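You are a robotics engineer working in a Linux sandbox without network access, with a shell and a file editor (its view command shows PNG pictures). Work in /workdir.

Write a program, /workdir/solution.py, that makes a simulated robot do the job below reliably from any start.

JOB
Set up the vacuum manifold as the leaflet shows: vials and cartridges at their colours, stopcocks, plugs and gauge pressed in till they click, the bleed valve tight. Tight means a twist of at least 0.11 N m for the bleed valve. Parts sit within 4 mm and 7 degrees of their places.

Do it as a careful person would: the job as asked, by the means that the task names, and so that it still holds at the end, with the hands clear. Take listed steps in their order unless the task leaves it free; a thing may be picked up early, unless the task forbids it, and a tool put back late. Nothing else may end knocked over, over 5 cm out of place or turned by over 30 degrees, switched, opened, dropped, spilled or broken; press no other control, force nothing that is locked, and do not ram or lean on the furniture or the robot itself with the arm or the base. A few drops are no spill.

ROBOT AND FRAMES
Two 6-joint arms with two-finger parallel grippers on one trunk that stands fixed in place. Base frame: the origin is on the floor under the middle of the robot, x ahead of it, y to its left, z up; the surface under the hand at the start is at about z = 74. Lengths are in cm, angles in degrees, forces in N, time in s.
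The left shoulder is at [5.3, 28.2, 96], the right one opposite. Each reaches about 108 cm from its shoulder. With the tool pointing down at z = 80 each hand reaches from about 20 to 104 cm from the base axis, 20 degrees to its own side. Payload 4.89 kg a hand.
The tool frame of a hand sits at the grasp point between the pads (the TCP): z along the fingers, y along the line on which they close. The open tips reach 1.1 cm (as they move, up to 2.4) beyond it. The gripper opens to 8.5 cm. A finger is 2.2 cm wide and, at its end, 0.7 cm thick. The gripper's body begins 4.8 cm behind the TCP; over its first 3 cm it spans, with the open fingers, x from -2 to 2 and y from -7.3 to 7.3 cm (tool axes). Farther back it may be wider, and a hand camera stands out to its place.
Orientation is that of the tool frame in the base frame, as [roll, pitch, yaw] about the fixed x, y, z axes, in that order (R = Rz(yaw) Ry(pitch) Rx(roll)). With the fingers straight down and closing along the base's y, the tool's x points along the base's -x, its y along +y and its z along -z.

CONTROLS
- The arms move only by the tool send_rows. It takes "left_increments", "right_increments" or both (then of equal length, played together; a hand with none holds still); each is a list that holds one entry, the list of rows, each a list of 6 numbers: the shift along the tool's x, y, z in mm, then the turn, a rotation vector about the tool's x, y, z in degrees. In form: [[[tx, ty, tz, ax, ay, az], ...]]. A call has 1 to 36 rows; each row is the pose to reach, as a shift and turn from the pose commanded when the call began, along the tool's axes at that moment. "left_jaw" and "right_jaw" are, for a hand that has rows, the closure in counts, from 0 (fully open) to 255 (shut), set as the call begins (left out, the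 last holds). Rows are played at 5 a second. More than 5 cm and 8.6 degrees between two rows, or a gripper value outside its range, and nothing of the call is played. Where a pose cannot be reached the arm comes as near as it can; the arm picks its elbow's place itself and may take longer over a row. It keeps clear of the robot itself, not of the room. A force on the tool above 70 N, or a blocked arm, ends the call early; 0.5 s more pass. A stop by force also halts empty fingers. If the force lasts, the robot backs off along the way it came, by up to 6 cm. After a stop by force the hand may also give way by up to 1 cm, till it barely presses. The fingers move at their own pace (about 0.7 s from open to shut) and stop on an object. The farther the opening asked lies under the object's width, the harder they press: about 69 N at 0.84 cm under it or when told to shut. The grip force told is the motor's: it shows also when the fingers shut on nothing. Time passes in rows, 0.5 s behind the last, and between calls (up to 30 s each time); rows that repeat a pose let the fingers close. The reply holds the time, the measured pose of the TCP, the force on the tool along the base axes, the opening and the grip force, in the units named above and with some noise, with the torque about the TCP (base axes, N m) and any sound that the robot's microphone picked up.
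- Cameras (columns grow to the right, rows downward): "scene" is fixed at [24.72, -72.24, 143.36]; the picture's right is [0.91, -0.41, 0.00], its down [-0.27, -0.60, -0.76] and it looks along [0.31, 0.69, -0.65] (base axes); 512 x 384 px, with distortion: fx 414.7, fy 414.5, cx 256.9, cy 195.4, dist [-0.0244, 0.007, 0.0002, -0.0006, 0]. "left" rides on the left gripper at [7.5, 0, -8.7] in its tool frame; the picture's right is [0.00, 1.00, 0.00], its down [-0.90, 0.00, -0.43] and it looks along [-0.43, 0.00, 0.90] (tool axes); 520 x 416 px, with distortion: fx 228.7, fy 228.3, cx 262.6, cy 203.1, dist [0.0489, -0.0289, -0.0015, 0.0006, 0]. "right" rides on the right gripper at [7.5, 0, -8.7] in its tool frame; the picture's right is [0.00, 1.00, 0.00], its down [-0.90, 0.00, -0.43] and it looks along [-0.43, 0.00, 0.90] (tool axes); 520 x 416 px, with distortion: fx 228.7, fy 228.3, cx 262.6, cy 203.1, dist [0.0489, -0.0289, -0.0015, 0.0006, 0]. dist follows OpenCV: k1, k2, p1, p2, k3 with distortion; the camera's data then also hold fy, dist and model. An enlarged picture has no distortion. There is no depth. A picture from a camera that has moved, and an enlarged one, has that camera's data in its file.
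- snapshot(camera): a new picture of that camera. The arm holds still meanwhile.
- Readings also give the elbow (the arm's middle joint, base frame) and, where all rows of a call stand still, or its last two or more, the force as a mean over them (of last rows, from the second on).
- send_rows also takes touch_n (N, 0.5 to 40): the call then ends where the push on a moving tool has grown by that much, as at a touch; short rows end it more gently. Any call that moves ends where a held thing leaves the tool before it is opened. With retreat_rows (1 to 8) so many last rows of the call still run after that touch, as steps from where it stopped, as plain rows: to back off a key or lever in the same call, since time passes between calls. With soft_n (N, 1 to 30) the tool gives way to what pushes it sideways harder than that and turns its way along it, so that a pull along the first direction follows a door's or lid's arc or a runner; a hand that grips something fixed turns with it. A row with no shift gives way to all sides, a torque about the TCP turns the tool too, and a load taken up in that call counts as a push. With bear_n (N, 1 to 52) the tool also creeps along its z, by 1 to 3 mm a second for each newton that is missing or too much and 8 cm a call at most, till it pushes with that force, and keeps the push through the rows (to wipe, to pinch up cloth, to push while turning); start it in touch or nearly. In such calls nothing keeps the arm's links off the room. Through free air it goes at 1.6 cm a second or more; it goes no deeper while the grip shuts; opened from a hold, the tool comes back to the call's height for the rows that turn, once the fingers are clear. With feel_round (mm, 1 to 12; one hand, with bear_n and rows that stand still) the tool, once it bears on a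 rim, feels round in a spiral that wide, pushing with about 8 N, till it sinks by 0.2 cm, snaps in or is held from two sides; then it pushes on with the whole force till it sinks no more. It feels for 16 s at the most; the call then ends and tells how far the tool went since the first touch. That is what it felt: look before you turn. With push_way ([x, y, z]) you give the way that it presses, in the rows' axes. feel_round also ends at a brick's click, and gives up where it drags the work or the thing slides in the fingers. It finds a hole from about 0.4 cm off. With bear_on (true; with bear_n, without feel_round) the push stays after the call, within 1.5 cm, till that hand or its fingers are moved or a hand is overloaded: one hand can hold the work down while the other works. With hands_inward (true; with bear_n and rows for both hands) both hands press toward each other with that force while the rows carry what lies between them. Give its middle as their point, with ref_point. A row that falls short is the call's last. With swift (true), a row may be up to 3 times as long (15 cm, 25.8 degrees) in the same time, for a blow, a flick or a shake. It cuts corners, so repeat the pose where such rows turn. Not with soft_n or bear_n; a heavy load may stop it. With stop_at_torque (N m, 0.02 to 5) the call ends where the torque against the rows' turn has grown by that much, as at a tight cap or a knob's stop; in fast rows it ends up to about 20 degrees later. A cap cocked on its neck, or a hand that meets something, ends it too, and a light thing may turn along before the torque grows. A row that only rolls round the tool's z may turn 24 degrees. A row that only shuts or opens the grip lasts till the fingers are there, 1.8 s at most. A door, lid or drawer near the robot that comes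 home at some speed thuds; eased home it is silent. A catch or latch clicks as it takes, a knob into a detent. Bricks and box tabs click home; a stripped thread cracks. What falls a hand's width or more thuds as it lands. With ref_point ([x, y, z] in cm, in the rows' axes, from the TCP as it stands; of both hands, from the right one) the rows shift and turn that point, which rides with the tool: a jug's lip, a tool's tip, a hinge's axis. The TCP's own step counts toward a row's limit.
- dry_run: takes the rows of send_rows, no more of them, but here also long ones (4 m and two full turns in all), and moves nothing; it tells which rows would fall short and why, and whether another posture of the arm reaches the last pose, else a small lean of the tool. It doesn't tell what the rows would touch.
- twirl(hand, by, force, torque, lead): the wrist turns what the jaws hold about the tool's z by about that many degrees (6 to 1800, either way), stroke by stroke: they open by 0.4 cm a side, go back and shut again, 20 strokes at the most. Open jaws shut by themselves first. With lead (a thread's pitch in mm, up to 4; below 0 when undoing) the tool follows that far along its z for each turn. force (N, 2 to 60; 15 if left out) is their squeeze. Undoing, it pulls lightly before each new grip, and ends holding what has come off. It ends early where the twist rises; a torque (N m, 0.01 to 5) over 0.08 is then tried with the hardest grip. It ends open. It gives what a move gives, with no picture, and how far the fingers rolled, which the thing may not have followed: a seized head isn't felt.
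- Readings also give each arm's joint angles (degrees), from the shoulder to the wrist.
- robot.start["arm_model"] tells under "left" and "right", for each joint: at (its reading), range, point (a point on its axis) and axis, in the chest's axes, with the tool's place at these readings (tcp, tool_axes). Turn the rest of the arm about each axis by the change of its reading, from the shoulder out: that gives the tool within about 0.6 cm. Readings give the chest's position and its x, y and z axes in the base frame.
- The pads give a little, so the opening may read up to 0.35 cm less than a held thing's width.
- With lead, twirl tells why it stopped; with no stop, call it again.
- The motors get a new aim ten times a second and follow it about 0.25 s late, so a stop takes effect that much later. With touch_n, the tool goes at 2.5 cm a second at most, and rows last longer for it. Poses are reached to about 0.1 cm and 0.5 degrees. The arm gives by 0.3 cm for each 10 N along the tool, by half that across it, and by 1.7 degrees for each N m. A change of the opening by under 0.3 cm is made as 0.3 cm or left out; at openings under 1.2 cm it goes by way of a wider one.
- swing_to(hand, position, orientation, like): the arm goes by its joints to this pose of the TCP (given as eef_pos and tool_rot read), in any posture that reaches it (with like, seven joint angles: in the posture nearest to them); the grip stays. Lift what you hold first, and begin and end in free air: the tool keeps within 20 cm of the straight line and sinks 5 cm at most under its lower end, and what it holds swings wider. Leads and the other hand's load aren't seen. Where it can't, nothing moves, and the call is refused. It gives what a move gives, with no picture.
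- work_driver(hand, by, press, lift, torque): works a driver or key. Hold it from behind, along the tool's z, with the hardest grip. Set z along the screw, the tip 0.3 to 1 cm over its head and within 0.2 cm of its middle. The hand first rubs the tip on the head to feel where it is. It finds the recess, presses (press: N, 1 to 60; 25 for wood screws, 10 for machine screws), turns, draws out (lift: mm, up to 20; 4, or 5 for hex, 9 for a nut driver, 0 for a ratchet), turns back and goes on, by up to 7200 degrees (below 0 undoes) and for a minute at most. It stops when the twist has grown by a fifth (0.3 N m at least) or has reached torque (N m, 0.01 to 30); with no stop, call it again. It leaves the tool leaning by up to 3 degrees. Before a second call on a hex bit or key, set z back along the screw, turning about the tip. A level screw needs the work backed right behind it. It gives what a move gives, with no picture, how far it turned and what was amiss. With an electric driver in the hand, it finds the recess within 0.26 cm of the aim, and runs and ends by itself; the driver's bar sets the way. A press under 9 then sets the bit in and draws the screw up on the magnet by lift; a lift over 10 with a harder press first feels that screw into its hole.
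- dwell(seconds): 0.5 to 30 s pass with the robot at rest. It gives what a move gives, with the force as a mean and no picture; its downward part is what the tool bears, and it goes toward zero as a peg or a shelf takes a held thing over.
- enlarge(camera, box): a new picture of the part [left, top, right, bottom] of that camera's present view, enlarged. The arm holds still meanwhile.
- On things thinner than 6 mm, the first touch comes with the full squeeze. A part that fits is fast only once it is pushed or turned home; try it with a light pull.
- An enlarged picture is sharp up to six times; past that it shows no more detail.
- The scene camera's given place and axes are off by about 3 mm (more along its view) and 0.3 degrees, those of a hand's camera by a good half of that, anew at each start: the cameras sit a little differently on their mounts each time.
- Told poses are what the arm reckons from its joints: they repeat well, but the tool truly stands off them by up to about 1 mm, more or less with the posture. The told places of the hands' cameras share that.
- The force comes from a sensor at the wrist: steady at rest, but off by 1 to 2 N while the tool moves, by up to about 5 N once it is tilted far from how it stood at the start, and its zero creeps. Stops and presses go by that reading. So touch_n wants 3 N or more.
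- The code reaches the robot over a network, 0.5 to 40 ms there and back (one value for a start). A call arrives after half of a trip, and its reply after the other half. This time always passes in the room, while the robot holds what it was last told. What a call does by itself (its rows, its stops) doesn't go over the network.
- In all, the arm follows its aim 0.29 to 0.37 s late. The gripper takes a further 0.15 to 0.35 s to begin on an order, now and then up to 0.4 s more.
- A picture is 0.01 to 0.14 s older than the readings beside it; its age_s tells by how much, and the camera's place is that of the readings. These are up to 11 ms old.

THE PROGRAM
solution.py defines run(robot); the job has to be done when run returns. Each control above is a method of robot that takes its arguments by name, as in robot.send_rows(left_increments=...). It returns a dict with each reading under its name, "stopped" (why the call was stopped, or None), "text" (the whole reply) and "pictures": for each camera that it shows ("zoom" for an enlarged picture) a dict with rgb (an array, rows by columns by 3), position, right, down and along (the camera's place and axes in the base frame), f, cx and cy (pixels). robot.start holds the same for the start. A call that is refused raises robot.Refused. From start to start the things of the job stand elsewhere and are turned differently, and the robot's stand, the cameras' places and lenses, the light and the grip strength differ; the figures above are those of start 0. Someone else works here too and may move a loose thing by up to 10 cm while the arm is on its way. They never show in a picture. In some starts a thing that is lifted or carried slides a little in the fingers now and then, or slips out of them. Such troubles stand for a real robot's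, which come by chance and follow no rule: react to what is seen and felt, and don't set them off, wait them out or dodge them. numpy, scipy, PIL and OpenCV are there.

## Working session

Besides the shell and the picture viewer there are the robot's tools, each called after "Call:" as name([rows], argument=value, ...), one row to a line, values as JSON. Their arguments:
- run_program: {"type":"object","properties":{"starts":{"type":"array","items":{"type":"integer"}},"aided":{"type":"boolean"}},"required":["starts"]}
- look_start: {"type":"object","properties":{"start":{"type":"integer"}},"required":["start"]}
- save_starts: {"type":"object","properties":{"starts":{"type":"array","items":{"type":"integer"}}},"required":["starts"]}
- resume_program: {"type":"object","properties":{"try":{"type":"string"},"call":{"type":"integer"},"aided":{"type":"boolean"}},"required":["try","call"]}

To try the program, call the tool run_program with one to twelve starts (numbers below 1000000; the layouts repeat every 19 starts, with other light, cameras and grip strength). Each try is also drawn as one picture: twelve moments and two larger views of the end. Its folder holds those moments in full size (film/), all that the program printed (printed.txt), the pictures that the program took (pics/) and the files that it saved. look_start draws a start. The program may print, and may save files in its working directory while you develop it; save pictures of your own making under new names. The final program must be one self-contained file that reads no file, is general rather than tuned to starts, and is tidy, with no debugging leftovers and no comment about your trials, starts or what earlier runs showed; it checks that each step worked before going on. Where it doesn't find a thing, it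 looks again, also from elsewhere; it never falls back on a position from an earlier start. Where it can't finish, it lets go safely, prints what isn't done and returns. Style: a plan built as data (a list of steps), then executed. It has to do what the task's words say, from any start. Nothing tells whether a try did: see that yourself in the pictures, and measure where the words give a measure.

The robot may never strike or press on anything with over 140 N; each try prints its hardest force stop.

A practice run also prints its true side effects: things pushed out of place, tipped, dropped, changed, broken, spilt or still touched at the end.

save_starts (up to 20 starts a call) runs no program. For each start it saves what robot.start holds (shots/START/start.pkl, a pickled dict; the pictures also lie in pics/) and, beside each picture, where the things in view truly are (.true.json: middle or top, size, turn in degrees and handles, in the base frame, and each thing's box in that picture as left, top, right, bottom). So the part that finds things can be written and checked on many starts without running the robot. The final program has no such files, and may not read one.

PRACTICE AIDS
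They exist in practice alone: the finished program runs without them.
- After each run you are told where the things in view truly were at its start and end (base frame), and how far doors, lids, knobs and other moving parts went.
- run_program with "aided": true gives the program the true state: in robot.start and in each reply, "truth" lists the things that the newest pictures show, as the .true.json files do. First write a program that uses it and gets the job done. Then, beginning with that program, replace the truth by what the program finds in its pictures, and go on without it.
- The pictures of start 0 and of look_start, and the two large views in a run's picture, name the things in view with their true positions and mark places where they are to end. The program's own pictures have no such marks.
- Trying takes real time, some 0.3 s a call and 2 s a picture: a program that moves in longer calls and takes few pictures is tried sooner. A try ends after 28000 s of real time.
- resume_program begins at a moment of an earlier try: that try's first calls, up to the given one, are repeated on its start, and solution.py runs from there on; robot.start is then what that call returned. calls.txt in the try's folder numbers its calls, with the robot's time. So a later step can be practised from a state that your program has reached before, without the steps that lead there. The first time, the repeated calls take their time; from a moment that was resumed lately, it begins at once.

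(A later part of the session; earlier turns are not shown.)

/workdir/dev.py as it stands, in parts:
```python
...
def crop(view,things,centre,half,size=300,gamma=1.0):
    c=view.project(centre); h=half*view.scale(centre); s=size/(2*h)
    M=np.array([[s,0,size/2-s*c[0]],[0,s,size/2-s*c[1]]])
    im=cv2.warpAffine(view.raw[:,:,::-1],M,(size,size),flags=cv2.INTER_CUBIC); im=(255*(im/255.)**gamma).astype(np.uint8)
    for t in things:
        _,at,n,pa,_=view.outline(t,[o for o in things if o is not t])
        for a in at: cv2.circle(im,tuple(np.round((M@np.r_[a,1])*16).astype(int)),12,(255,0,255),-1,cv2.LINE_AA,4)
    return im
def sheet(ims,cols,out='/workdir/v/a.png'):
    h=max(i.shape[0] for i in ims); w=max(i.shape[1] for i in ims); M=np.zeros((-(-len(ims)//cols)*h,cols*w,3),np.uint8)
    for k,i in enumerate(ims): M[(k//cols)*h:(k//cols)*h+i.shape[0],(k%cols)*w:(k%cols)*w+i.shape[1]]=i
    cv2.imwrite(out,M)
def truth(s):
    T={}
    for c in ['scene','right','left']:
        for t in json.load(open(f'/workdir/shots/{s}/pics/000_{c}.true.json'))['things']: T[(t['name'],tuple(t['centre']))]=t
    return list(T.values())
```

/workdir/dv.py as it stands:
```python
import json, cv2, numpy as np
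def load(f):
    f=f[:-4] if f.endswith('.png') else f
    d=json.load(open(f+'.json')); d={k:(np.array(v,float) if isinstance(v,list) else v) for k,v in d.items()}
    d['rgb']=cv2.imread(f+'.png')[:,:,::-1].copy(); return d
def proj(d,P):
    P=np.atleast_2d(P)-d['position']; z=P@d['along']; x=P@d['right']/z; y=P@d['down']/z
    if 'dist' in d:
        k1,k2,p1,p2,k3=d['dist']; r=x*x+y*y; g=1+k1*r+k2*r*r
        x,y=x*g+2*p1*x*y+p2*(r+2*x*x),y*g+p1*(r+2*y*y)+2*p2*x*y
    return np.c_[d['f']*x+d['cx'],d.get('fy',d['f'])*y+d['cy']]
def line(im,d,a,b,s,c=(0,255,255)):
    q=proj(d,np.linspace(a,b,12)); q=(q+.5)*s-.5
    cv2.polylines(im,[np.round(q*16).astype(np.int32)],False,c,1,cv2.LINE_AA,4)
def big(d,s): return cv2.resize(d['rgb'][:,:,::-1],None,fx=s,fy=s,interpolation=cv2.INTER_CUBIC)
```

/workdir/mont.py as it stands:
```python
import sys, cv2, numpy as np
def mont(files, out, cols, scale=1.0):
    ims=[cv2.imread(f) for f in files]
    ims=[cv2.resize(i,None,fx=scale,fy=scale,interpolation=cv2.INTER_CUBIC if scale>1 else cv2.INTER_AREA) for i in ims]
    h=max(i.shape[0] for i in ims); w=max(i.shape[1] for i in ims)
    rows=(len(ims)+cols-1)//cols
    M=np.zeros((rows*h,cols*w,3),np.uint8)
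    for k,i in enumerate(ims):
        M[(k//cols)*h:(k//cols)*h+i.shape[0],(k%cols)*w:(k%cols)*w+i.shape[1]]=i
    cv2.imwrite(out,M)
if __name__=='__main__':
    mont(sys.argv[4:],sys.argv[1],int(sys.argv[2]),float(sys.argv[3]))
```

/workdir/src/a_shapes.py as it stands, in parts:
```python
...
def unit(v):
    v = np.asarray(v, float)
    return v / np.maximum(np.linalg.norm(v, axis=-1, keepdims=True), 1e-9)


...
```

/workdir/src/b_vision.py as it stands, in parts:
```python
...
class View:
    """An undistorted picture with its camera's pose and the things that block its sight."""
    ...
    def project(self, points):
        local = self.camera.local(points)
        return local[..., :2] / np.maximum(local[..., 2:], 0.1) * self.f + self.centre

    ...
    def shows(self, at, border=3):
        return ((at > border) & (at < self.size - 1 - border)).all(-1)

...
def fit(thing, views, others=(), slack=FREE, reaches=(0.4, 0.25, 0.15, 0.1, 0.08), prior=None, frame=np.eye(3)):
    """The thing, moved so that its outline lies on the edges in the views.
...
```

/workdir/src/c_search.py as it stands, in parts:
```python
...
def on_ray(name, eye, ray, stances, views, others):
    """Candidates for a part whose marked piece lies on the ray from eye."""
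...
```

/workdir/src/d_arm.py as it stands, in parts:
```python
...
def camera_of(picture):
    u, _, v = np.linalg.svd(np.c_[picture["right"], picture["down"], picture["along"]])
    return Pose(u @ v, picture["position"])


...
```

Call:
run_program(starts=[3,0,11,8], aided=true)

```text
start 3: the program ran to its end; ended at 390 s after 125 calls; force stops 0; side effects: none; picture: runs/011_start3/film.png
truly, at the start (base frame, cm): vial carrier middle [44.6, 39.6, 78.3], turned -97.0 degrees; manifold lid middle [46.4, 7.2, 76.2], turned -90.0 degrees; red-banded vial middle [55.3, 33.8, 78.2], turned -92.0 degrees; red-banded cartridge middle [73.8, 40.8, 77.7], turned 91.0 degrees; yellow-banded vial middle [55.6, 42.6, 78.2], turned -92.0 degrees; yellow-banded cartridge middle [71.3, 19.6, 77.7], turned -39.0 degrees; green-banded vial middle [55.2, 29.4, 78.2], turned -92.0 degrees; green-banded cartridge middle [61.4, 53.1, 77.7], turned 155.0 degrees; blue-banded vial middle [55.4, 38.2, 78.2], turned -92.0 degrees; blue-banded cartridge middle [63.3, 24.4, 77.7], turned 51.0 degrees; luer stopcock middle [69.7, -12.3, 74.6], turned -72.0 degrees; luer stopcock middle [54.5, -21.7, 77.2], turned -80.0 degrees; luer stopcock middle [62.0, -17.3, 74.6], turned -57.0 degrees; luer stopcock middle [64.2, -28.0, 74.6], turned -38.0 degrees; blanking plug middle [43.8, -10.8, 74.7], turned 108.0 degrees; blanking plug middle [40.3, -27.2, 74.7], turned -3.0 degrees
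truly, at the end (base frame, cm): vial carrier middle [44.6, 39.6, 78.3], turned -97.0 degrees; manifold lid middle [46.4, 7.2, 76.2], turned -90.0 degrees; red-banded vial middle [55.3, 33.8, 78.2], turned -92.0 degrees; red-banded cartridge middle [73.8, 40.8, 77.7], turned 91.0 degrees; yellow-banded vial middle [55.6, 42.6, 78.2], turned -92.0 degrees; yellow-banded cartridge middle [71.3, 19.6, 77.7], turned -39.0 degrees; green-banded vial middle [55.2, 29.4, 78.2], turned -92.0 degrees; green-banded cartridge middle [61.4, 53.1, 77.7], turned 155.0 degrees; blue-banded vial middle [55.4, 38.2, 78.2], turned -92.0 degrees; blue-banded cartridge middle [63.3, 24.4, 77.7], turned 51.0 degrees; luer stopcock middle [69.7, -12.3, 74.6], turned -72.0 degrees; luer stopcock middle [54.5, -21.7, 77.2], turned -80.0 degrees; luer stopcock middle [62.0, -17.3, 74.6], turned -57.0 degrees; luer stopcock middle [64.2, -28.0, 74.6], turned -38.0 degrees; blanking plug middle [43.8, -10.8, 74.7], turned 108.0 degrees; blanking plug middle [40.3, -27.2, 74.7], turned -3.0 degrees
 the first touch: [-0.09, -0.02, 0.01] / stopped in row 5 (right hand): it sank and bears again, or is held from two sides; the commanded pose is now the measured one
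    push 8 tcp [57.46 -9.24 83.04] F [0.9 0.1 0.1] gap 2.57 tip [57.45 -9.17 78.73]
    push 3 tcp [57.46 -9.23 83.03] F [ 0.3 -0.5  3.1] gap 2.57 tip [57.45 -9.16 78.72]
   t220 r [57.49 -9.21 82.9 ] F [ 0.1 -0.1  0.2] gap 3.81/0N | fingers rolled: 1080.0 / strokes: 7
    twirl tcp [57.49 -9.21 82.9 ] F [ 0.1 -0.1  0.2] gap 3.81 tip [57.57 -9.29 78.6 ]
    twist [-0.02  0.02  0.02] tcp [57.51 -9.2  82.9 ] F [ 0.2  0.1 -0.2] gap 2.57 
   t298 r [57.57 -9.22 82.62] F [ 0.5  0.3 -0.2] gap 3.81/0N | fingers rolled: 910.0 / strokes: 6
    twirl tcp [57.57 -9.22 82.62] F [ 0.5  0.3 -0.2] gap 3.81 tip [57.64 -9.28 78.32]
    twist [-0.04  0.01  0.01] tcp [57.48 -9.2  82.59] F [-0.2 -0.2  0.3] gap 2.57 
   t336 r [57.52 -9.17 82.59] F [ 0.4 -0.1  0.3] gap 3.81/0N | fingers rolled: 109.0 / strokes: 3 / stopped: the twist at the wrist rose to the torque asked for
    twirl tcp [57.52 -9.17 82.59] F [ 0.4 -0.1  0.3] gap 3.81 tip [57.57 -9.14 78.28]
   t339 r [57.52 -9.17 82.6 ] F [0.5 0.5 0.5] gap 2.57/80N | stopped in row 3 (right hand): the torque grew by the amount asked; the commanded pose is now the measured one
    twist [-0.06  0.05 -0.08] tcp [57.52 -9.17 82.6 ] F [0.5 0.5 0.5] gap 2.57 
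 [3] confirm valve m0.91 tip shift [ 0.01 -0.05 -0.17] turn [ 0.7 -0.3 57.2] 
     off [-0.01 -0.05  0.17] tilt 0.8 yaw -57.2
Step 2: gauge
  > right gauge [ 75.8  -28.95  77.13] tilt 0 -> gauge c0.1 slant 0 handtilt 0>0 ex1
 [4] last gauge m0.53 tip shift [-0.04  0.01  0.  ] turn [ 0. -0. -0.] 
 [5] hold gauge m0.63 tip shift [-0.13  0.03  0.1 ] turn [ 0.1 -0.6  0.2] 
   t369 r [63.21 -9.2  83.81] F [ 1.   1.3 -0.1] gap 4.21/70N | stopped in row 9 (right hand): TOUCH
    touch 1.19 tcp [63.21 -9.2  83.81] F [ 1.   1.3 -0.1] gap 4.21 tip [63.13 -9.06 78.76]
   t373 r [63.22 -9.17 82.65] F [-2.7  1.   2.6] gap 4.21/70N | the right tool went since the first touch: [0.0, 0.06, -0.92] / heard: snap / stopped in row 5 (right hand): it sank and bears again, or is held from two sides; the commanded pose is now the measured one
    push 50 tcp [63.22 -9.17 82.65] F [-2.7  1.   2.6] gap 4.21 tip [63.09 -9.08 77.6 ]
    push 2 tcp [63.22 -9.17 82.65] F [-2.2  1.1  1.4] gap 4.21 tip [63.09 -9.08 77.6 ]
 [6] confirm gauge m0.60 tip shift [-0.25  0.07 -0.05] turn [-0.7 -2.7 -0.2] 
     off [0.25 0.07 0.05] tilt 2.7 yaw 0.3

start 0: the program ran to its end; ended at 415 s after 208 calls; force stops 0; side effects: none; picture: runs/011_start0/film.png
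truly, at the start (base frame, cm): vial carrier middle [47.1, 28.4, 78.3], turned -94.0 degrees; manifold lid middle [46.4, -0.1, 76.2], turned -86.0 degrees; red-banded vial middle [56.4, 26.8, 78.2], turned -98.0 degrees; red-banded cartridge middle [80.9, 25.8, 77.7], turned -78.0 degrees; yellow-banded vial middle [57.6, 35.6, 78.2], turned -98.0 degrees; yellow-banded cartridge middle [74.8, 15.8, 77.7], turned -132.0 degrees; green-banded vial middle [55.7, 22.5, 78.2], turned -98.0 degrees; green-banded cartridge middle [59.8, 39.3, 74.9], turned 66.0 degrees; blue-banded vial middle [57.0, 31.2, 78.2], turned -98.0 degrees; blue-banded cartridge middle [84.8, 21.1, 77.7], turned -39.0 degrees; luer stopcock middle [50.0, -17.7, 74.6], turned -66.0 degrees; luer stopcock middle [62.3, -30.3, 74.6], turned -152.0 degrees; luer stopcock middle [50.6, -34.5, 74.6], turned 19.0 degrees; luer stopcock middle [48.3, -38.0, 74.6], turned -12.0 degrees; blanking plug middle [41.4, -17.7, 74.7], turned -129.0 degrees; blanking plug middle [51.7, -25.7, 74.7], turned 87.0 degrees
truly, at the end (base frame, cm): vial carrier middle [47.1, 28.4, 78.3], turned -94.0 degrees; manifold lid middle [44.6, -8.7, 76.1], turned -64.0 degrees; red-banded vial middle [56.4, 26.8, 78.2], turned -98.0 degrees; red-banded cartridge middle [80.9, 25.8, 77.7], turned -78.0 degrees; yellow-banded vial middle [57.6, 35.6, 78.2], turned -98.0 degrees; yellow-banded cartridge middle [74.8, 15.8, 77.7], turned -132.0 degrees; green-banded vial middle [55.7, 22.5, 78.2], turned -98.0 degrees; green-banded cartridge middle [59.8, 39.3, 74.9], turned 66.0 degrees; blue-banded vial middle [57.0, 31.2, 78.2], turned -98.0 degrees; blue-banded cartridge middle [84.8, 21.1, 77.7], turned -39.0 degrees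; luer stopcock middle [47.6, -12.2, 74.6], turned 11.0 degrees; luer stopcock middle [62.3, -30.3, 74.6], turned -152.0 degrees; luer stopcock middle [50.6, -34.5, 74.6], turned 19.0 degrees; luer stopcock middle [48.3, -38.0, 74.6], turned -12.0 degrees; blanking plug middle [42.1, -16.9, 74.7], turned 140.0 degrees; blanking plug middle [51.7, -25.7, 74.7], turned 87.0 degrees
[ 0.01 -0.04  0.03] turn [-0.  -0.1 -0. ] err [-0.02  0.01  0.02] tilt 0/0
   t133 l [60.35  2.51 88.07] F [ 0.1  0.3 -1.2] gap 1.77/66N | stopped in row 13 (left hand): TOUCH
    touch -0.00 tcp [60.35  2.51 88.07] F [ 0.1  0.3 -1.2] gap 1.77 tip [60.34  2.5  83.3 ]
 [3] confirm lid m0.87 tip shift [-0.02 -0.    0.01] turn [0.  0.2 0.2] err [ 0.04 -0.01  0.04] tilt 0/0
     off [ 0.02 -0.   -0.01] tilt 0.3 yaw -0.2
Step 2: plug
  > right plug [ 41.46 -17.75  74.71] tilt 90 -> right plug c0.5 slant 42 handtilt 48>42 ex1
 [4] last plug m0.76 tip shift [-0.06  0.12 -0.06] turn [ 0.3  0.  -0.3] err [0.01 0.11 0.01] tilt 90/90
 [5] hold plug m0.82 tip shift [-0.02  0.04  0.02] turn [-0.  -1.2  1.4] err [-0.1   0.01  0.09] tilt 1/1
   t208 r [58.58 -7.57 89.01] F [-0.5  0.2 -1.5] gap 1.39/53N | stopped in row 8 (right hand): TOUCH
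    touch 0.91 tcp [58.58 -7.57 89.01] F [-0.5  0.2 -1.5] gap 1.39 tip [60.37 -7.13 85.49]
   t225 r [58.59 -7.21 88.54] F [-3.5 -8.9  4.7] gap 1.39/55N | the right tool went since the first touch: [0.01, 0.37, -0.4]
    push 50 tcp [58.59 -7.21 88.54] F [-3.5 -8.9  4.7] gap 1.39 tip [60.48 -6.91 85.06]
    push 2 tcp [58.61 -7.2  88.55] F [-5.9 -9.9  2. ] gap 1.39 tip [60.48 -6.91 85.06]
  the plug didn't click in
 [6] hold plug m0.27 tip shift [-0.09  0.   -0.07] turn [-0.  -0.4  0.1] err [ 0.02 -0.07  0.6 ] tilt 90/48
   t241 r [ 42.64 -16.29  77.62] F [-0.5 -0.3  0.7] gap 1.36/55N | stopped in row 11 (right hand): TOUCH
    touch 1.08 tcp [ 42.64 -16.29  77.62] F [-0.5 -0.3  0.7] gap 1.36 tip [ 40.49 -18.95  75.81]
  > right plug [ 42.14 -16.88  74.71] tilt 90 -> right plug c0.8 slant 54 handtilt 36>54 ex1
 [7] last plug m0.75 tip shift [-0.08  0.15 -0.06] turn [-0.3 -0.   0.4] err [0.   0.18 0.01] tilt 90/90
   t302 r [ 44.04 -14.7   78.67] F [0.5 1.7 3.6] gap 2.75/0N | stopped in row 3 (right hand): TOUCH
  the fingers met something on their way to the plug
  > right plug [ 42.15 -16.85  74.71] tilt 90 -> right plug c1.0 slant 90 handtilt 0>90 ex1
 [8] last plug m0.56 tip shift [-0.08 -0.14 -0.  ] turn [-0.   0.   0.6] err [-0.1   0.06  0.02] tilt 90/90
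   t358 r [ 42.75 -16.04  78.55] F [ 0.  -0.2  2.9] gap 2.65/0N | stopped in row 3 (right hand): TOUCH
  the fingers met something on their way to the plug
  > right plug [ 42.15 -16.87  74.72] tilt 90 -> right plug c1.1 slant 54 handtilt 36>54 ex1
 [9] last plug m0.00 tip shift [ 0. -0. -0.] turn [-0. -0. -0.] err [0.05 0.03 0.02] tilt 90/90
  the plug is no longer where it was

start 11: the program ran to its end; ended at 794 s after 498 calls; force stops 0; side effects: none; picture: runs/011_start11/film.png
truly, at the start (base frame, cm): vial carrier middle [48.3, 25.9, 78.3], turned 91.0 degrees; manifold lid middle [52.8, -1.7, 76.2], turned -88.0 degrees; red-banded vial middle [57.7, 27.0, 78.2], turned -104.0 degrees; red-banded cartridge middle [70.0, 31.3, 78.5], turned -95.0 degrees; yellow-banded vial middle [59.8, 35.5, 78.2], turned -104.0 degrees; yellow-banded cartridge middle [77.2, 0.8, 77.7], turned 93.0 degrees; green-banded vial middle [56.6, 22.7, 78.2], turned -104.0 degrees; green-banded cartridge middle [77.0, 35.7, 77.7], turned 41.0 degrees; blue-banded vial middle [58.8, 31.2, 78.2], turned -104.0 degrees; blue-banded cartridge middle [70.6, 15.0, 77.7], turned -27.0 degrees; luer stopcock middle [61.5, -29.4, 77.2], turned -90.0 degrees; luer stopcock middle [61.5, -33.8, 77.2], turned -90.0 degrees; luer stopcock middle [53.9, -41.7, 74.6], turned 174.0 degrees; luer stopcock middle [71.8, -53.9, 74.6], turned -18.0 degrees; blanking plug middle [52.6, -20.6, 74.7], turned 36.0 degrees; blanking plug middle [46.9, -39.7, 74.7], turned -179.0 degrees
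truly, at the end (base frame, cm): vial carrier middle [48.3, 25.9, 78.3], turned 91.0 degrees; manifold lid middle [51.2, -39.4, 76.7], turned 170.0 degrees; red-banded vial middle [57.7, 27.0, 78.2], turned -104.0 degrees; red-banded cartridge middle [70.0, 31.3, 78.5], turned -95.0 degrees; yellow-banded vial middle [59.8, 35.5, 78.2], turned -104.0 degrees; yellow-banded cartridge middle [77.2, 0.8, 77.7], turned 93.0 degrees; green-banded vial middle [56.6, 22.7, 78.2], turned -104.0 degrees; green-banded cartridge middle [77.0, 35.7, 77.7], turned 41.0 degrees; blue-banded vial middle [58.8, 31.2, 78.2], turned -104.0 degrees; blue-banded cartridge middle [70.6, 15.0, 77.7], turned -27.0 degrees; blanking plug middle [52.6, -20.6, 74.7], turned 36.0 degrees; vacuum gauge middle [71.4, -37.0, 76.2], turned -39.0 degrees; bleed valve middle [69.5, -28.4, 75.6], turned 64.0 degrees; manifold leaflet middle [96.1, 4.9, 87.3], turned -93.0 degrees; cartridge stand middle [69.8, 29.1, 74.9], turned -95.0 degrees; vial stand middle [58.2, 29.1, 75.8], turned -104.0 degrees
ock
  > right stopcock [ 71.85 -53.87  74.57] tilt 90 -> red stopcock c0.5 slant 42 handtilt 48>42 ex1
 [10] last stopcock m0.63 tip shift [-0.02 -0.02 -0.02] turn [ 0.1  0.  -0.1] err [ 0.03  0.01 -0.03] tilt 90/90
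 [11] hold stopcock m0.43 tip shift [-0.13 -0.05  0.1 ] turn [ 0.1  1.6 -4.5] err [-0.16  0.16  0.02] tilt 4/1
   t287 r [65.88  1.7  90.01] F [-0.2  3.5  0.3] gap 1.93/50N | stopped in row 7 (right hand): TOUCH
    touch 0.99 tcp [65.88  1.7  90.01] F [-0.2  3.5  0.3] gap 1.93 tip [65.49  3.86 85.55]
   t294 r [65.67  1.64 87.35] F [-4.4  1.3  4.6] gap 1.93/50N | the right tool went since the first touch: [-0.19, -0.1, -2.57] / heard: snap / stopped in row 5 (right hand): it sank and bears again, or is held from two sides; the commanded pose is now the measured one
    push 50 tcp [65.67  1.64 87.35] F [-4.4  1.3  4.6] gap 1.93 tip [65.23  4.47 83.28]
    push 2 tcp [65.68  1.64 87.36] F [-5.3  2.7  1.8] gap 1.93 tip [65.22  4.46 83.29]
 [12] confirm stopcock m0.61 tip shift [0.03 0.08 0.99] turn [-2.3 -0.2  2. ] err [0.06 0.04 0.02] tilt 2/1
     off [-0.03  0.07 -0.99] tilt 2.3 yaw -2.0
Step 5: stopcock
  > right stopcock [ 53.96 -41.62  74.58] tilt 89 -> yellow stopcock c1.4 slant 54 handtilt 35>54 ex1
 [13] last stopcock m0.91 tip shift [-0.26 -0.06  0.18] turn [-0.1 -0.  -0.1] err [-0.04 -0.23 -0.02] tilt 89/90
 [14] hold stopcock m0.73 tip shift [-0.09  0.01 -0.17] turn [-0.  -0.8 -0.8] err [ 0.08 -0.16 -0.17] tilt 1/1
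   t335 r [65.68 -1.35 89.62] F [-0.5  2.7 -1.4] gap 1.93/50N | stopped in row 9 (right hand): TOUCH
    touch 0.64 tcp [65.68 -1.35 89.62] F [-0.5  2.7 -1.4] gap 1.93 tip [65.41  0.59 85.24]
   t342 r [65.5  -1.38 88.47] F [-1.2  2.3  2.8] gap 1.93/50N | the right tool went since the first touch: [-0.19, -0.01, -1.15] / stopped in row 5 (right hand): it sank and bears again, or is held from two sides; the commanded pose is now the measured one
    push 50 tcp [65.5  -1.38 88.47] F [-1.2  2.3  2.8] gap 1.93 tip [65.15  0.49 84.07]
    push 2 tcp [65.5  -1.38 88.47] F [-1.2  2.2  2.2] gap 1.93 tip [65.16  0.48 84.06]
  the stopcock didn't click in
 [15] hold stopcock m0.41 tip shift [-0.68  0.04 -0.96] turn [-0.  -2.1 -1.1] err [ 0.08 -0.22  0.39] tilt 91/96
   t355 r [ 54.3  -39.55  78.87] F [ 0.5 -2.4 -1. ] gap 1.27/22N | stopped in row 3 (right hand): TOUCH
    touch 3.29 tcp [ 54.3  -39.55  78.87] F [ 0.5 -2.4 -1. ] gap 1.27 tip [ 54.09 -43.9   77.91]
  no stopcock is found
  no stopcock is found
  no stopcock is found

start 8: the program ran to its end; ended at 505 s after 241 calls; force stops 0; side effects: se plug0 is still touched; picture: runs/011_start8/film.png
truly, at the start (base frame, cm): vial carrier middle [55.1, 30.6, 78.3], turned -92.0 degrees; manifold lid middle [58.1, 3.7, 76.2], turned 78.0 degrees; red-banded vial middle [66.0, 25.9, 78.2], turned -97.0 degrees; red-banded cartridge middle [89.1, 33.9, 77.7], turned -177.0 degrees; yellow-banded vial middle [67.2, 34.6, 78.2], turned -97.0 degrees; yellow-banded cartridge middle [82.0, 12.3, 77.7], turned 82.0 degrees; green-banded vial middle [65.4, 21.6, 78.2], turned -97.0 degrees; green-banded cartridge middle [77.4, 45.1, 77.7], turned -171.0 degrees; blue-banded vial middle [66.6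, 30.3, 78.2], turned -97.0 degrees; blue-banded cartridge middle [76.8, 27.8, 78.5], turned -90.0 degrees; luer stopcock middle [63.1, -18.5, 74.6], turned -137.0 degrees; luer stopcock middle [63.0, -23.1, 74.6], turned 49.0 degrees; luer stopcock middle [68.1, -34.7, 77.2], turned -97.0 degrees; luer stopcock middle [65.9, -41.8, 77.2], turned 157.0 degrees; blanking plug middle [52.6, -12.3, 74.7], turned -19.0 degrees; blanking plug middle [53.9, -18.0, 74.7], turned -91.0 degrees
truly, at the end (base frame, cm): vial carrier middle [55.1, 30.6, 78.3], turned -92.0 degrees; manifold lid middle [70.4, 4.0, 85.8], turned 89.0 degrees; red-banded vial middle [66.0, 25.9, 78.2], turned -97.0 degrees; red-banded cartridge middle [89.1, 33.9, 77.7], turned -177.0 degrees; yellow-banded vial middle [67.2, 34.6, 78.2], turned -97.0 degrees; yellow-banded cartridge middle [82.0, 12.3, 77.7], turned 82.0 degrees; green-banded vial middle [65.4, 21.6, 78.2], turned -97.0 degrees; green-banded cartridge middle [77.4, 45.1, 77.7], turned -171.0 degrees; blue-banded vial middle [66.6, 30.3, 78.2], turned -97.0 degrees; blue-banded cartridge middle [76.8, 27.8, 78.5], turned -90.0 degrees; luer stopcock middle [65.9, -41.8, 77.2], turned 157.0 degrees; blanking plug middle [70.2, 11.9, 87.2], turned -129.0 degrees; vacuum gauge middle [90.8, -19.2, 76.2], turned -8.0 degrees; bleed valve middle [86.0, -24.7, 75.6], turned -110.0 degrees; vial stand middle [66.3, 28.1, 75.8], turned -97.0 degrees; cartridge stand middle [76.8, 30.0, 74.9], turned -90.0 degrees
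t 42 handtilt 47>42 ex1
 [10] last plug m0.74 tip shift [-0.02  0.02  0.02] turn [-0.3  0.  -0.2] err [ 0.   -0.04 -0.05] tilt 89/90
 [11] hold plug m0.76 tip shift [ 1.26  0.03 -0.89] turn [ 0.3 12.6 -3.1] err [0.02 0.04 1.45] tilt 13/1
  the right arm was stopped short (None)
 [12] hold plug m0.67 tip shift [ 0.7  -0.   -0.01] turn [ 0.   6.4 -0.1] 
   t347 r [ 51.47 -12.5   76.24] F [1.5 2.3 1.9] gap 1.40/49N | stopped in row 16 (right hand): TOUCH
    touch -0.43 tcp [ 51.47 -12.5   76.24] F [1.5 2.3 1.9] gap 1.40 tip [ 53.89 -13.32  74.18]
  > right plug [ 54.28 -13.44  74.65] tilt 89 -> left plug c0.6 slant 42 handtilt 47>42 ex1
 [13] last plug m0.80 tip shift [ 0.03  0.03 -0.03] turn [0. 0. 0.] err [-0.05 -0.09 -0.05] tilt 89/90
 [14] hold plug m0.73 tip shift [0.06 0.07 0.02] turn [-0.   1.  -4.6] err [-0.03  0.04  0.09] tilt 3/2
   t404 r [71.25 10.51 89.35] F [-0.7  0.2 -2.9] gap 1.40/49N | stopped in row 7 (right hand): TOUCH
    touch 1.09 tcp [71.25 10.51 89.35] F [-0.7  0.2 -2.9] gap 1.40 tip [70.28 12.01 85.54]
   t422 r [71.35 10.19 88.93] F [ 8.7 11.6  5.3] gap 1.40/50N | the right tool went since the first touch: [0.09, -0.28, -0.25]
    push 50 tcp [71.35 10.19 88.93] F [ 8.7 11.6  5.3] gap 1.40 tip [70.41 11.77 85.14]
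    push 2 tcp [71.35 10.18 88.94] F [ 8.8 10.9  1.9] gap 1.40 tip [70.41 11.75 85.15]
  the plug didn't click in
 [15] hold plug m0.71 tip shift [ 0.02  0.03 -0.02] turn [ 0.   1.  -2.3] err [ 0.1  -0.02  0.24] tilt 88/78
   t437 r [ 52.34 -12.49  76.74] F [1.1 1.7 2.4] gap 1.40/50N | stopped in row 14 (right hand): TOUCH
    touch 0.28 tcp [ 52.34 -12.49  76.74] F [1.1 1.7 2.4] gap 1.40 tip [ 55.76 -14.04  74.9 ]
  > right plug [ 54.17 -13.31  74.63] tilt 89 -> left plug c0.7 slant 42 handtilt 47>42 ex1
 [16] last plug m0.44 tip shift [-0.04 -0.06 -0.04] turn [-1.2  0.   1.1] err [-0.04  0.   -0.07] tilt 89/90
 [17] hold plug m0.77 tip shift [ 0.06 -0.12  0.04] turn [ 0.  -0.7 -4.8] err [ 0.01  0.03 -0.02] tilt 4/2
   t486 r [69.41 10.33 89.55] F [0.  1.4 1. ] gap 1.40/48N | stopped in row 6 (right hand): TOUCH
    touch 1.18 tcp [69.41 10.33 89.55] F [0.  1.4 1. ] gap 1.40 tip [70.23 11.95 85.63]
   t504 r [69.41 10.35 89.47] F [-2.7  1.3  9.2] gap 1.40/47N | the right tool went since the first touch: [0.02, 0.06, -0.07]
    push 50 tcp [69.41 10.35 89.47] F [-2.7  1.3  9.2] gap 1.40 tip [70.27 11.98 85.56]
    push 2 tcp [69.46 10.34 89.48] F [-0.1  1.2  2.2] gap 1.40 tip [70.31 11.96 85.56]
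  the plug didn't click in
```

```bash
cd /workdir; for s in 11 8; do echo == $s; cut -c1-250 runs/011_start$s/printed.txt | sed -e 's/; the commanded pose is now the measured one//; s/stopped in row//; s/the right tool went since the first touch/went/' | head -42; done; head -12 runs/011_start3/printed.txt | cut -c1-200
```

```text
== 11
/workdir/runs/011_start11 {'blue': -6.4, 'green': -3.2, 'yellow': 3.2, 'red': 6.4}
Step 1: lid
  > left lid [52.86 -1.76 76.18] tilt 0 -> lid c0.0 slant 0 handtilt 0>0 ex1
 [1] last lid m0.88 tip shift [ 0.03 -0.06 -0.  ] turn [ 0.1 -0.   0. ] err [ 0.01 -0.09 -0.01] tilt 0/0
 [2] hold lid m0.76 tip shift [-0.   -0.04  0.06] turn [-0.   0.  -0.1] err [-0.02 -0.09 -0.04] tilt 0/0
   t133 l [65.42 -2.61 87.99] F [ 0.4 -0.3 -1.6] gap 1.75/60N |  12 (left hand): TOUCH
    touch -0.01 tcp [65.42 -2.61 87.99] F [ 0.4 -0.3 -1.6] gap 1.75 tip [65.37 -2.63 83.29]
 [3] confirm lid m0.86 tip shift [-0.05 -0.02 -0.01] turn [ 0.1 -0.   0.1] err [ 0.05 -0.09  0.06] tilt 0/0
     off [ 0.05 -0.02  0.01] tilt 0.1 yaw -0.1
Step 2: stopcock
  > right stopcock [ 61.54 -29.39  77.31] tilt 0 -> blue stopcock c0.0 slant 0 handtilt 0>0 ex1
 [4] last stopcock m0.81 tip shift [-0.    0.03  0.  ] turn [-0.  -0.   0.3] err [0.04 0.04 0.11] tilt 0/0
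 [5] hold stopcock m0.70 tip shift [-0.14 -0.   -0.09] turn [-0.  -2.7 -0.5] err [0.07 0.03 0.1 ] tilt 3/1
   t202 r [65.63 -8.97 91.47] F [ 0.2  0.3 -0.6] gap 1.27/49N |  12 (right hand): TOUCH
    touch 0.34 tcp [65.63 -8.97 91.47] F [ 0.2  0.3 -0.6] gap 1.27 tip [65.37 -8.92 84.96]
   t207 r [65.67 -9.02 89.31] F [-1.4  0.6  3. ] gap 1.27/50N | went: [0.06, -0.04, -2.1] / heard: snap /  5 (right hand): it sank and bears again, or is held from two sides; the commanded pose is no
    push 50 tcp [65.67 -9.02 89.31] F [-1.4  0.6  3. ] gap 1.27 tip [65.25 -9.01 82.81]
    push 2 tcp [65.67 -9.01 89.31] F [-0.7  0.   1.9] gap 1.27 tip [65.25 -9.   82.81]
 [6] confirm stopcock m0.30 tip shift [-0.05 -0.04  1.87] turn [-0.3  0.5 -1.7] err [ 0.08  0.01 -0.79] tilt 1/0
     off [ 0.06 -0.04 -1.87] tilt 0.7 yaw 1.7
Step 3: stopcock
  > right stopcock [ 61.52 -33.78  77.3 ] tilt 0 -> green stopcock c0.1 slant 0 handtilt 0>0 ex1
 [7] last stopcock m0.80 tip shift [-0.03  0.02 -0.  ] turn [-0.  -0.   0.1] err [0.05 0.04 0.1 ] tilt 0/0
 [8] hold stopcock m0.61 tip shift [-0.14 -0.   -0.02] turn [ 0.  -2.6  0.7] err [0.11 0.06 0.08] tilt 2/2
   t242 r [65.64 -5.68 91.44] F [ 0.4 -0.2 -0.4] gap 1.27/49N |  12 (right hand): TOUCH
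    touch 0.24 tcp [65.64 -5.68 91.44] F [ 0.4 -0.2 -0.4] gap 1.27 tip [65.47 -5.76 84.88]
   t247 r [65.69 -5.74 89.33] F [-4.9 -0.1  3.6] gap 1.27/50N | went: [0.01, -0.08, -1.98] / heard: snap /  5 (right hand): it sank and bears again, or is held from two sides; the commanded pose is n
    push 50 tcp [65.69 -5.74 89.33] F [-4.9 -0.1  3.6] gap 1.27 tip [65.31 -5.83 82.78]
    push 2 tcp [65.69 -5.77 89.33] F [-3.5  1.2  2.2] gap 1.27 tip [65.33 -5.84 82.77]
 [9] confirm stopcock m0.31 tip shift [-0.07  0.02  1.9 ] turn [-0.2  0.1 -4.5] err [ 0.14  0.02 -0.81] tilt 0/0
     off [ 0.07  0.01 -1.9 ] tilt 0.3 yaw 4.5
Step 4: stopcock
  > right stopcock [ 71.85 -53.87  74.57] tilt 90 -> red stopcock c0.5 slant 42 handtilt 48>42 ex1
 [10] last stopcock m0.63 tip shift [-0.02 -0.02 -0.02] turn [ 0.1  0.  -0.1] err [ 0.03  0.01 -0.03] tilt 90/90
 [11] hold stopcock m0.43 tip shift [-0.13 -0.05  0.1 ] turn [ 0.1  1.6 -4.5] err [-0.16  0.16  0.02] tilt 4/1
   t287 r [65.88  1.7  90.01] F [-0.2  3.5  0.3] gap 1.93/50N |  7 (right hand): TOUCH
    touch 0.99 tcp [65.88  1.7  90.01] F [-0.2  3.5  0.3] gap 1.93 tip [65.49  3.86 85.55]
   t294 r [65.67  1.64 87.35] F [-4.4  1.3  4.6] gap 1.93/50N | went: [-0.19, -0.1, -2.57] / heard: snap /  5 (right hand): it sank and bears again, or is held from two sides; the commanded pose is n
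    push 50 tcp [65.67  1.64 87.35] F [-4.4  1.3  4.6] gap 1.93 tip [65.23  4.47 83.28]
    push 2 tcp [65.68  1.64 87.36] F [-5.3  2.7  1.8] gap 1.93 tip [65.22  4.46 83.29]
 [12] confirm stopcock m0.61 tip shift [0.03 0.08 0.99] turn [-2.3 -0.2  2. ] err [0.06 0.04 0.02] tilt 2/1
     off [-0.03  0.07 -0.99] tilt 2.3 yaw -2.0
== 8
/workdir/runs/011_start8 {'blue': -6.4, 'green': -3.2, 'yellow': 3.2, 'red': 6.4}
Step 1: lid
  > left lid [58.05  3.63 76.11] tilt 0 -> lid c0.0 slant 0 handtilt 0>0 ex1
 [1] last lid m0.89 tip shift [ 0.01  0.04 -0.01] turn [0. 0. 0.] err [-0.04 -0.04 -0.08] tilt 0/0
 [2] hold lid m0.85 tip shift [ 0.01  0.04 -0.02] turn [0.  0.4 0. ] err [-0.01  0.01 -0.  ] tilt 0/0
   t132 l [70.29  2.42 87.94] F [ 0.4 -0.1 -1.6] gap 1.79/59N |  12 (left hand): TOUCH
    touch 0.07 tcp [70.29  2.42 87.94] F [ 0.4 -0.1 -1.6] gap 1.79 tip [70.34  2.4  83.32]
 [3] confirm lid m0.90 tip shift [ 0.01 -0.07 -0.02] turn [0.2 0.2 0. ] err [ 0.   -0.02  0.02] tilt 0/0
     off [-0.01 -0.07  0.02] tilt 0.3 yaw -0.0
Step 2: plug
  > right plug [ 52.6  -12.4   74.59] tilt 89 -> right plug c0.5 slant 42 handtilt 47>42 ex1
 [4] last plug m0.77 tip shift [-0.09  0.05  0.09] turn [-0.  0. -0.] err [ 0.14 -0.09 -0.1 ] tilt 89/90
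 [5] hold plug m0.71 tip shift [-0.03  0.   -0.04] turn [-0.  -0.2 -0.1] err [-0.05 -0.04 -0.17] tilt 1/1
   t196 r [71.92 -8.03 89.01] F [-0.2 -0.2 -1.5] gap 1.40/45N |  9 (right hand): TOUCH
    touch 0.71 tcp [71.92 -8.03 89.01] F [-0.2 -0.2 -1.5] gap 1.40 tip [70.25 -7.2  85.25]
   t213 r [71.68 -7.83 88.7 ] F [2.4 1.6 4.9] gap 1.40/46N | went: [-0.25, 0.23, -0.25]
    push 50 tcp [71.68 -7.83 88.7 ] F [2.4 1.6 4.9] gap 1.40 tip [69.98 -7.05 84.95]
    push 2 tcp [71.66 -7.82 88.69] F [0.2 1.7 3. ] gap 1.40 tip [69.95 -7.05 84.94]
  the plug didn't click in
 [6] hold plug m0.74 tip shift [-0.1  -0.   -0.25] turn [-0.  -5.7  0.1] err [ 0.13 -0.05 -0.12] tilt 95/96
   t230 r [ 50.92 -11.69  76.64] F [1.5 2.7 2.5] gap 1.40/46N |  15 (right hand): TOUCH
    touch 0.05 tcp [ 50.92 -11.69  76.64] F [1.5 2.7 2.5] gap 1.40 tip [ 54.14 -12.88  74.62]
  > right plug [ 53.88 -18.06  74.6 ] tilt 87 -> right plug c0.3 slant 30 handtilt 57>30 ex1
 [7] last plug m0.69 tip shift [-0.07 -0.03 -0.11] turn [-0.7 -0.   0.4] err [ 0.03  0.07 -0.1 ] tilt 87/90
 [8] hold plug m0.94 tip shift [0.06 0.01 0.03] turn [-0.  -0.3  0.8] err [ 0.12 -0.03 -0.06] tilt 0/3
   t289 r [68.7  -7.63 89.48] F [0.8 1.7 1.2] gap 1.40/50N |  8 (right hand): TOUCH
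    touch 0.96 tcp [68.7  -7.63 89.48] F [0.8 1.7 1.2] gap 1.40 tip [70.23 -7.26 85.48]
   t293 r [68.6  -7.59 87.57] F [0.  2.1 5.5] gap 1.40/49N | went: [-0.1, 0.01, -1.62] / heard: snap /  5 (right hand): it sank and bears again, or is held from two sides; the commanded pose is now t
    push 50 tcp [68.6  -7.59 87.57] F [0.  2.1 5.5] gap 1.40 tip [70.73 -7.02 83.88]
    push 2 tcp [68.67 -7.6  87.59] F [1.5 2.  2.4] gap 1.40 tip [70.81 -7.03 83.91]
 [9] confirm plug m0.78 tip shift [-0.47  0.12  0.36] turn [-2.3 -7.6  0.8] err [ 0.1   0.01 -0.25] tilt 8/1
     off [ 0.47  0.12 -0.36] tilt 7.7 yaw -0.8
Step 3: plug
  > right plug [ 52.37 -12.74  74.65] tilt 89 -> left plug c0.6 slant 42 handtilt 47>42 ex1
 [10] last plug m0.74 tip shift [-0.02  0.02  0.02] turn [-0.3  0.  -0.2] err [ 0.   -0.04 -0.05] tilt 89/90
 [11] hold plug m0.76 tip shift [ 1.26  0.03 -0.89] turn [ 0.3 12.6 -3.1] err [0.02 0.04 1.45] tilt 13/1
  the right arm was stopped short (None)
 [12] hold plug m0.67 tip shift [ 0.7  -0.   -0.01] turn [ 0.   6.4 -0.1] 
   t347 r [ 51.47 -12.5   76.24] F [1.5 2.3 1.9] gap 1.40/49N |  16 (right hand): TOUCH
    touch -0.43 tcp [ 51.47 -12.5   76.24] F [1.5 2.3 1.9] gap 1.40 tip [ 53.89 -13.32  74.18]
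  > right plug [ 54.28 -13.44  74.65] tilt 89 -> left plug c0.6 slant 42 handtilt 47>42 ex1
 [13] last plug m0.80 tip shift [ 0.03  0.03 -0.03] turn [0. 0. 0.] err [-0.05 -0.09 -0.05] tilt 89/90
/workdir/runs/011_start3 {'blue': -6.4, 'green': -3.2, 'yellow': 3.2, 'red': 6.4}
Step 1: valve
  > right valve [ 79.9  -21.1   75.51] tilt 0 -> valve c0.1 slant 0 handtilt 0>0 ex1
 [1] last valve m0.96 tip shift [-0.01  0.01 -0.  ] turn [-0.  0. -0.] 
 [2] hold valve m0.93 tip shift [-0.    0.02 -0.  ] turn [ 0.  -0.4  0. ] 
   t142 r [57.51 -9.19 83.03] F [-1.6  1.1 -1.7] gap 2.57/63N | stopped in row 7 (right hand): TOUCH
    touch 0.74 tcp [57.51 -9.19 83.03] F [-1.6  1.1 -1.7] gap 2.57 tip [57.46 -9.13 78.72]
   t148 r [57.46 -9.24 83.04] F [0.9 0.1 0.1] gap 2.57/62N | the right tool went since the first touch: [-0.09, -0.02, 0.01] / stopped in row 5 (right hand): it sank and bears again, or is held from t
    push 8 tcp [57.46 -9.24 83.04] F [0.9 0.1 0.1] gap 2.57 tip [57.45 -9.17 78.73]
    push 3 tcp [57.46 -9.23 83.03] F [ 0.3 -0.5  3.1] gap 2.57 tip [57.45 -9.16 78.72]
   t220 r [57.49 -9.21 82.9 ] F [ 0.1 -0.1  0.2] gap 3.81/0N | fingers rolled: 1080.0 / strokes: 7
    twirl tcp [57.49 -9.21 82.9 ] F [ 0.1 -0.1  0.2] gap 3.81 tip [57.57 -9.29 78.6 ]
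```

```bash
cd /workdir && python3 mont.py v/a.png 5 0.8 runs/011_start0/n00[4-9].png runs/011_start11/n00[4-9].png runs/011_start11/n01[0-5].png runs/011_start8/n00[5-6].png runs/011_start8/n01[1247].png
```

```text
(no output)
```

View /workdir/v/a.png

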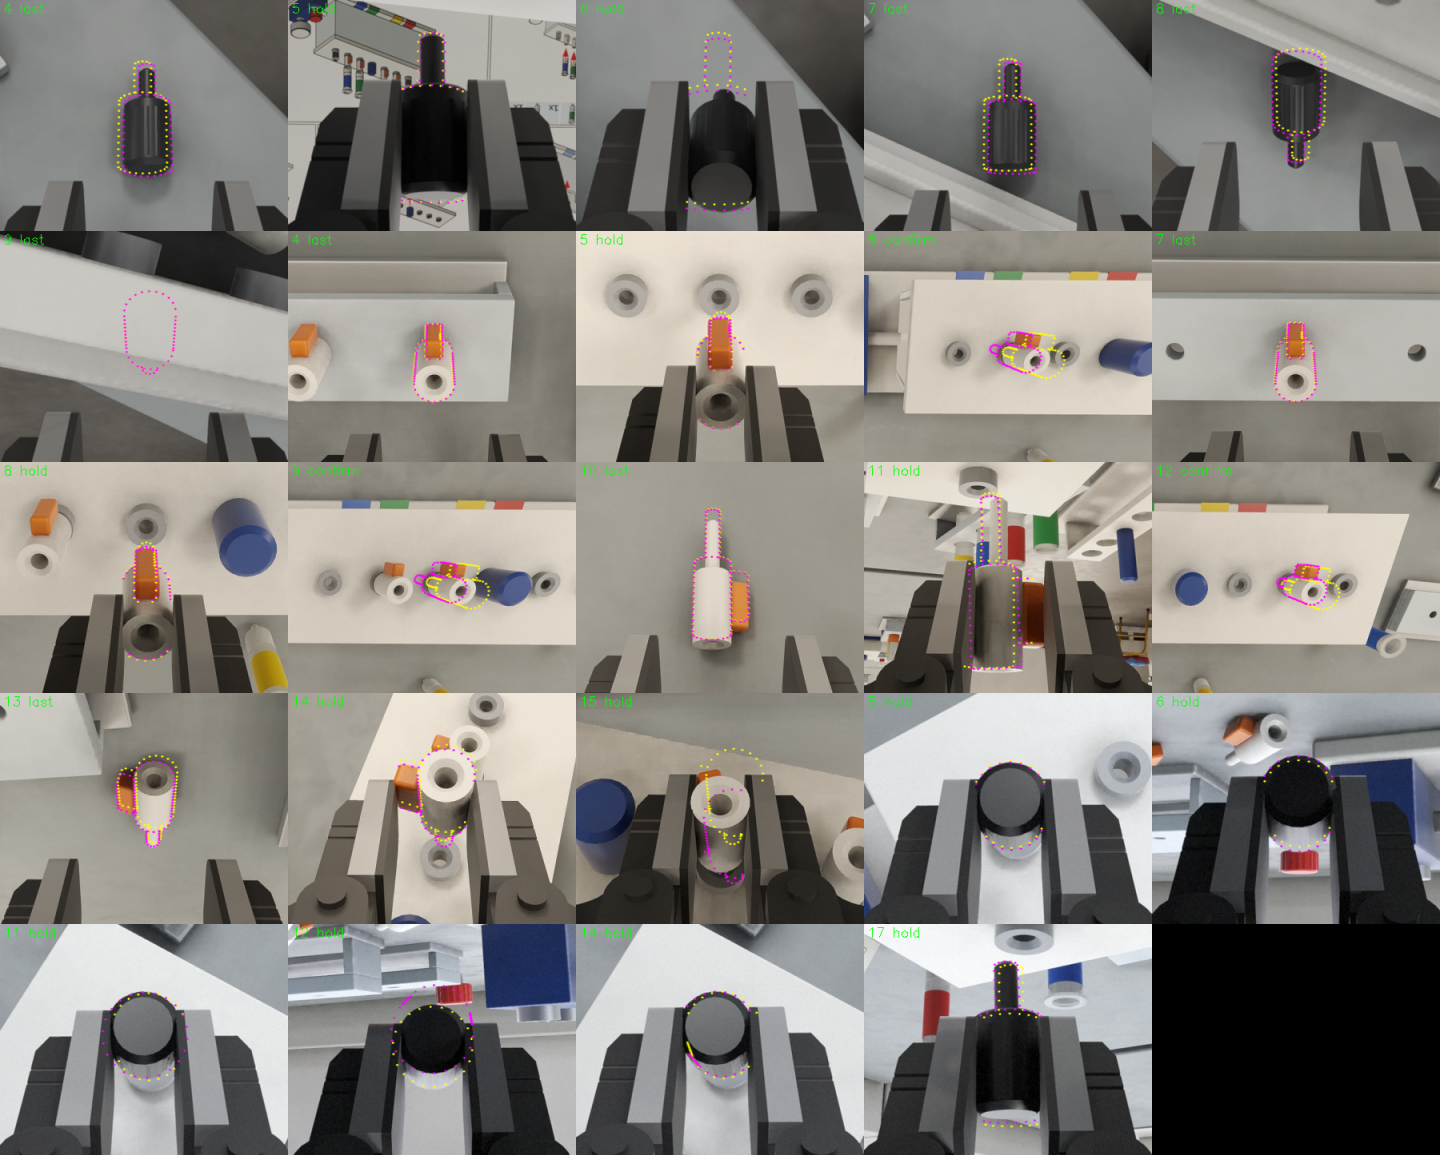

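```bash
cd /workdir && ls runs/011_start11/pics | sed -n '8,12p'; cat > t_dis.py <<'E'
from dev import *
d0='runs/011_start11/pics/'
for f in sorted(glob.glob(d0+'*_zoom.json')):
    d=json.load(open(f))
    if abs(d['along'][2]+0.9)>0.02: print(f[-13:],np.round(d['position'],2),np.round(d['along'],3),round(d['f']),round(d['cx']),round(d['cy']),d.get('age_s'))
print(d.keys())
E
python3 t_dis.py | head -30; grep -n "" runs/011_start11/calls.txt | sed -n '140,165p' | tr '\n' ';'
```

```text
004_zoom.png
005_zoom.json
005_zoom.png
007_zoom.json
007_zoom.png
170_zoom.json [ 69.56 -60.81  91.3 ] [ 0.12  0.36 -0.92] 926 264 223 0.036
178_zoom.json [69.   -9.   93.37] [-0.27  0.88 -0.39] 911 264 92 0.047
193_zoom.json [ 55.58 -25.68  83.53] [-0.1  -0.86 -0.49] 933 258 209 0.025
200_zoom.json [ 66.38  -4.1  102.99] [-0.14  0.46 -0.88] 928 262 70 0.037
209_zoom.json [ 55.42 -28.7   84.33] [-0.1  -0.86 -0.5 ] 919 262 61 0.03
dict_keys(['position', 'right', 'down', 'along', 'f', 'cx', 'cy', 'age_s'])
140:140 256.4 s send_rows;141:141 256.5 s enlarge;142:142 263.4 s send_rows;143:143 264.7 s send_rows;144:144 264.7 s enlarge;145:145 266.4 s send_rows;146:146 268.7 s send_rows;147:147 270.6 s send_rows;148:148 272.4 s send_rows;149:149 280.4 s send_rows;150:150 283.7 s send_rows;151:151 283.7 s enlarge;152:152 285.2 s send_rows;153:153 287.1 s send_rows;154:154 293.5 s send_rows;155:155 295.1 s send_rows;156:156 297.0 s send_rows;157:157 299.1 s send_rows;158:158 300.4 s send_rows;159:159 306.9 s send_rows;160:160 306.9 s enlarge;161:161 309.4 s send_rows;162:162 309.4 s enlarge;163:163 315.3 s send_rows;164:164 315.3 s enlarge;165:165 317.0 s send_rows;
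```

```bash
cd /workdir && cat > t_dis.py <<'E'
from dev import *
d0='runs/011_start11/pics/'
def V(n):
    d=json.load(open(d0+f'{n:03d}_zoom.json')); d['rgb']=cv2.imread(d0+f'{n:03d}_zoom.png')[:,:,::-1].copy(); return View(d,camera_of(d))
for t in truth(11):
    if 'stopcock' in t['name']: print(t['centre'],t.get('turn'),t.get('tilt'),{k:v for k,v in t.items() if k not in('centre','name','box')})
ns=[int(f[-13:-10]) for f in sorted(glob.glob(d0+'*_zoom.json'))]
ims=[]
for c,nn in (([71.8,-53.9,74.6],170),([53.9,-41.7,74.6],193)):
    c=np.array(c)
    views=[V(n) for n in ns if n<160 and n>60]; views=[v for v in views if v.shows(v.project(c),30) and np.linalg.norm(v.eye-c)<32]
    t=max(on_ray('stopcock',views[0].eye,unit(c-views[0].eye),(((90,),0.0),),views,[]),key=lambda t:t.score); print(len(views),t.middle,t.match,t.axis)
    v=V(nn); u=fit(t,[v],(),(.5,.5,.01,.1,.1,3),(.5,.4,.3,.2,.1,.06)); print('tilted',u.middle,u.match,v.camera.R.T@(u.middle-t.middle))
    ims+=[crop(views[0],[t],c,3.5),crop(v,[t],c,3.5)]
sheet(ims,4)
E
python3 t_dis.py
```

```text
[61.5, -29.4, 77.2] None 0 {'size': [1.3, 1.9, 4.7], 'yaw': -90.0, 'tilt': 0, 'foot_top_z': [74.9, 79.6]}
[61.5, -33.8, 77.2] None 0 {'size': [1.3, 1.9, 4.7], 'yaw': -90.0, 'tilt': 0, 'foot_top_z': [74.9, 79.6]}
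[53.9, -41.7, 74.6] None 90 {'size': [1.3, 1.9, 4.7], 'yaw': 174.0, 'tilt': 90, 'foot_top_z': [73.7, 75.5]}
[71.8, -53.9, 74.6] None 90 {'size': [1.3, 1.9, 4.7], 'yaw': -18.0, 'tilt': 90, 'foot_top_z': [73.7, 75.5]}
3 [ 71.54 -53.93  74.87] 0.6278983181810855 [-0.31 -0.95  0.01]
tilted [ 71.48 -53.97  74.87] 0.6681943620025365 [-0.04  0.06 -0.02]
3 [ 53.8  -41.71  74.53] 0.8323443979377121 [0.11 0.99 0.02]
tilted [ 53.76 -41.72  74.53] 0.9016260480827705 [-0.04  0.01  0.01]
```

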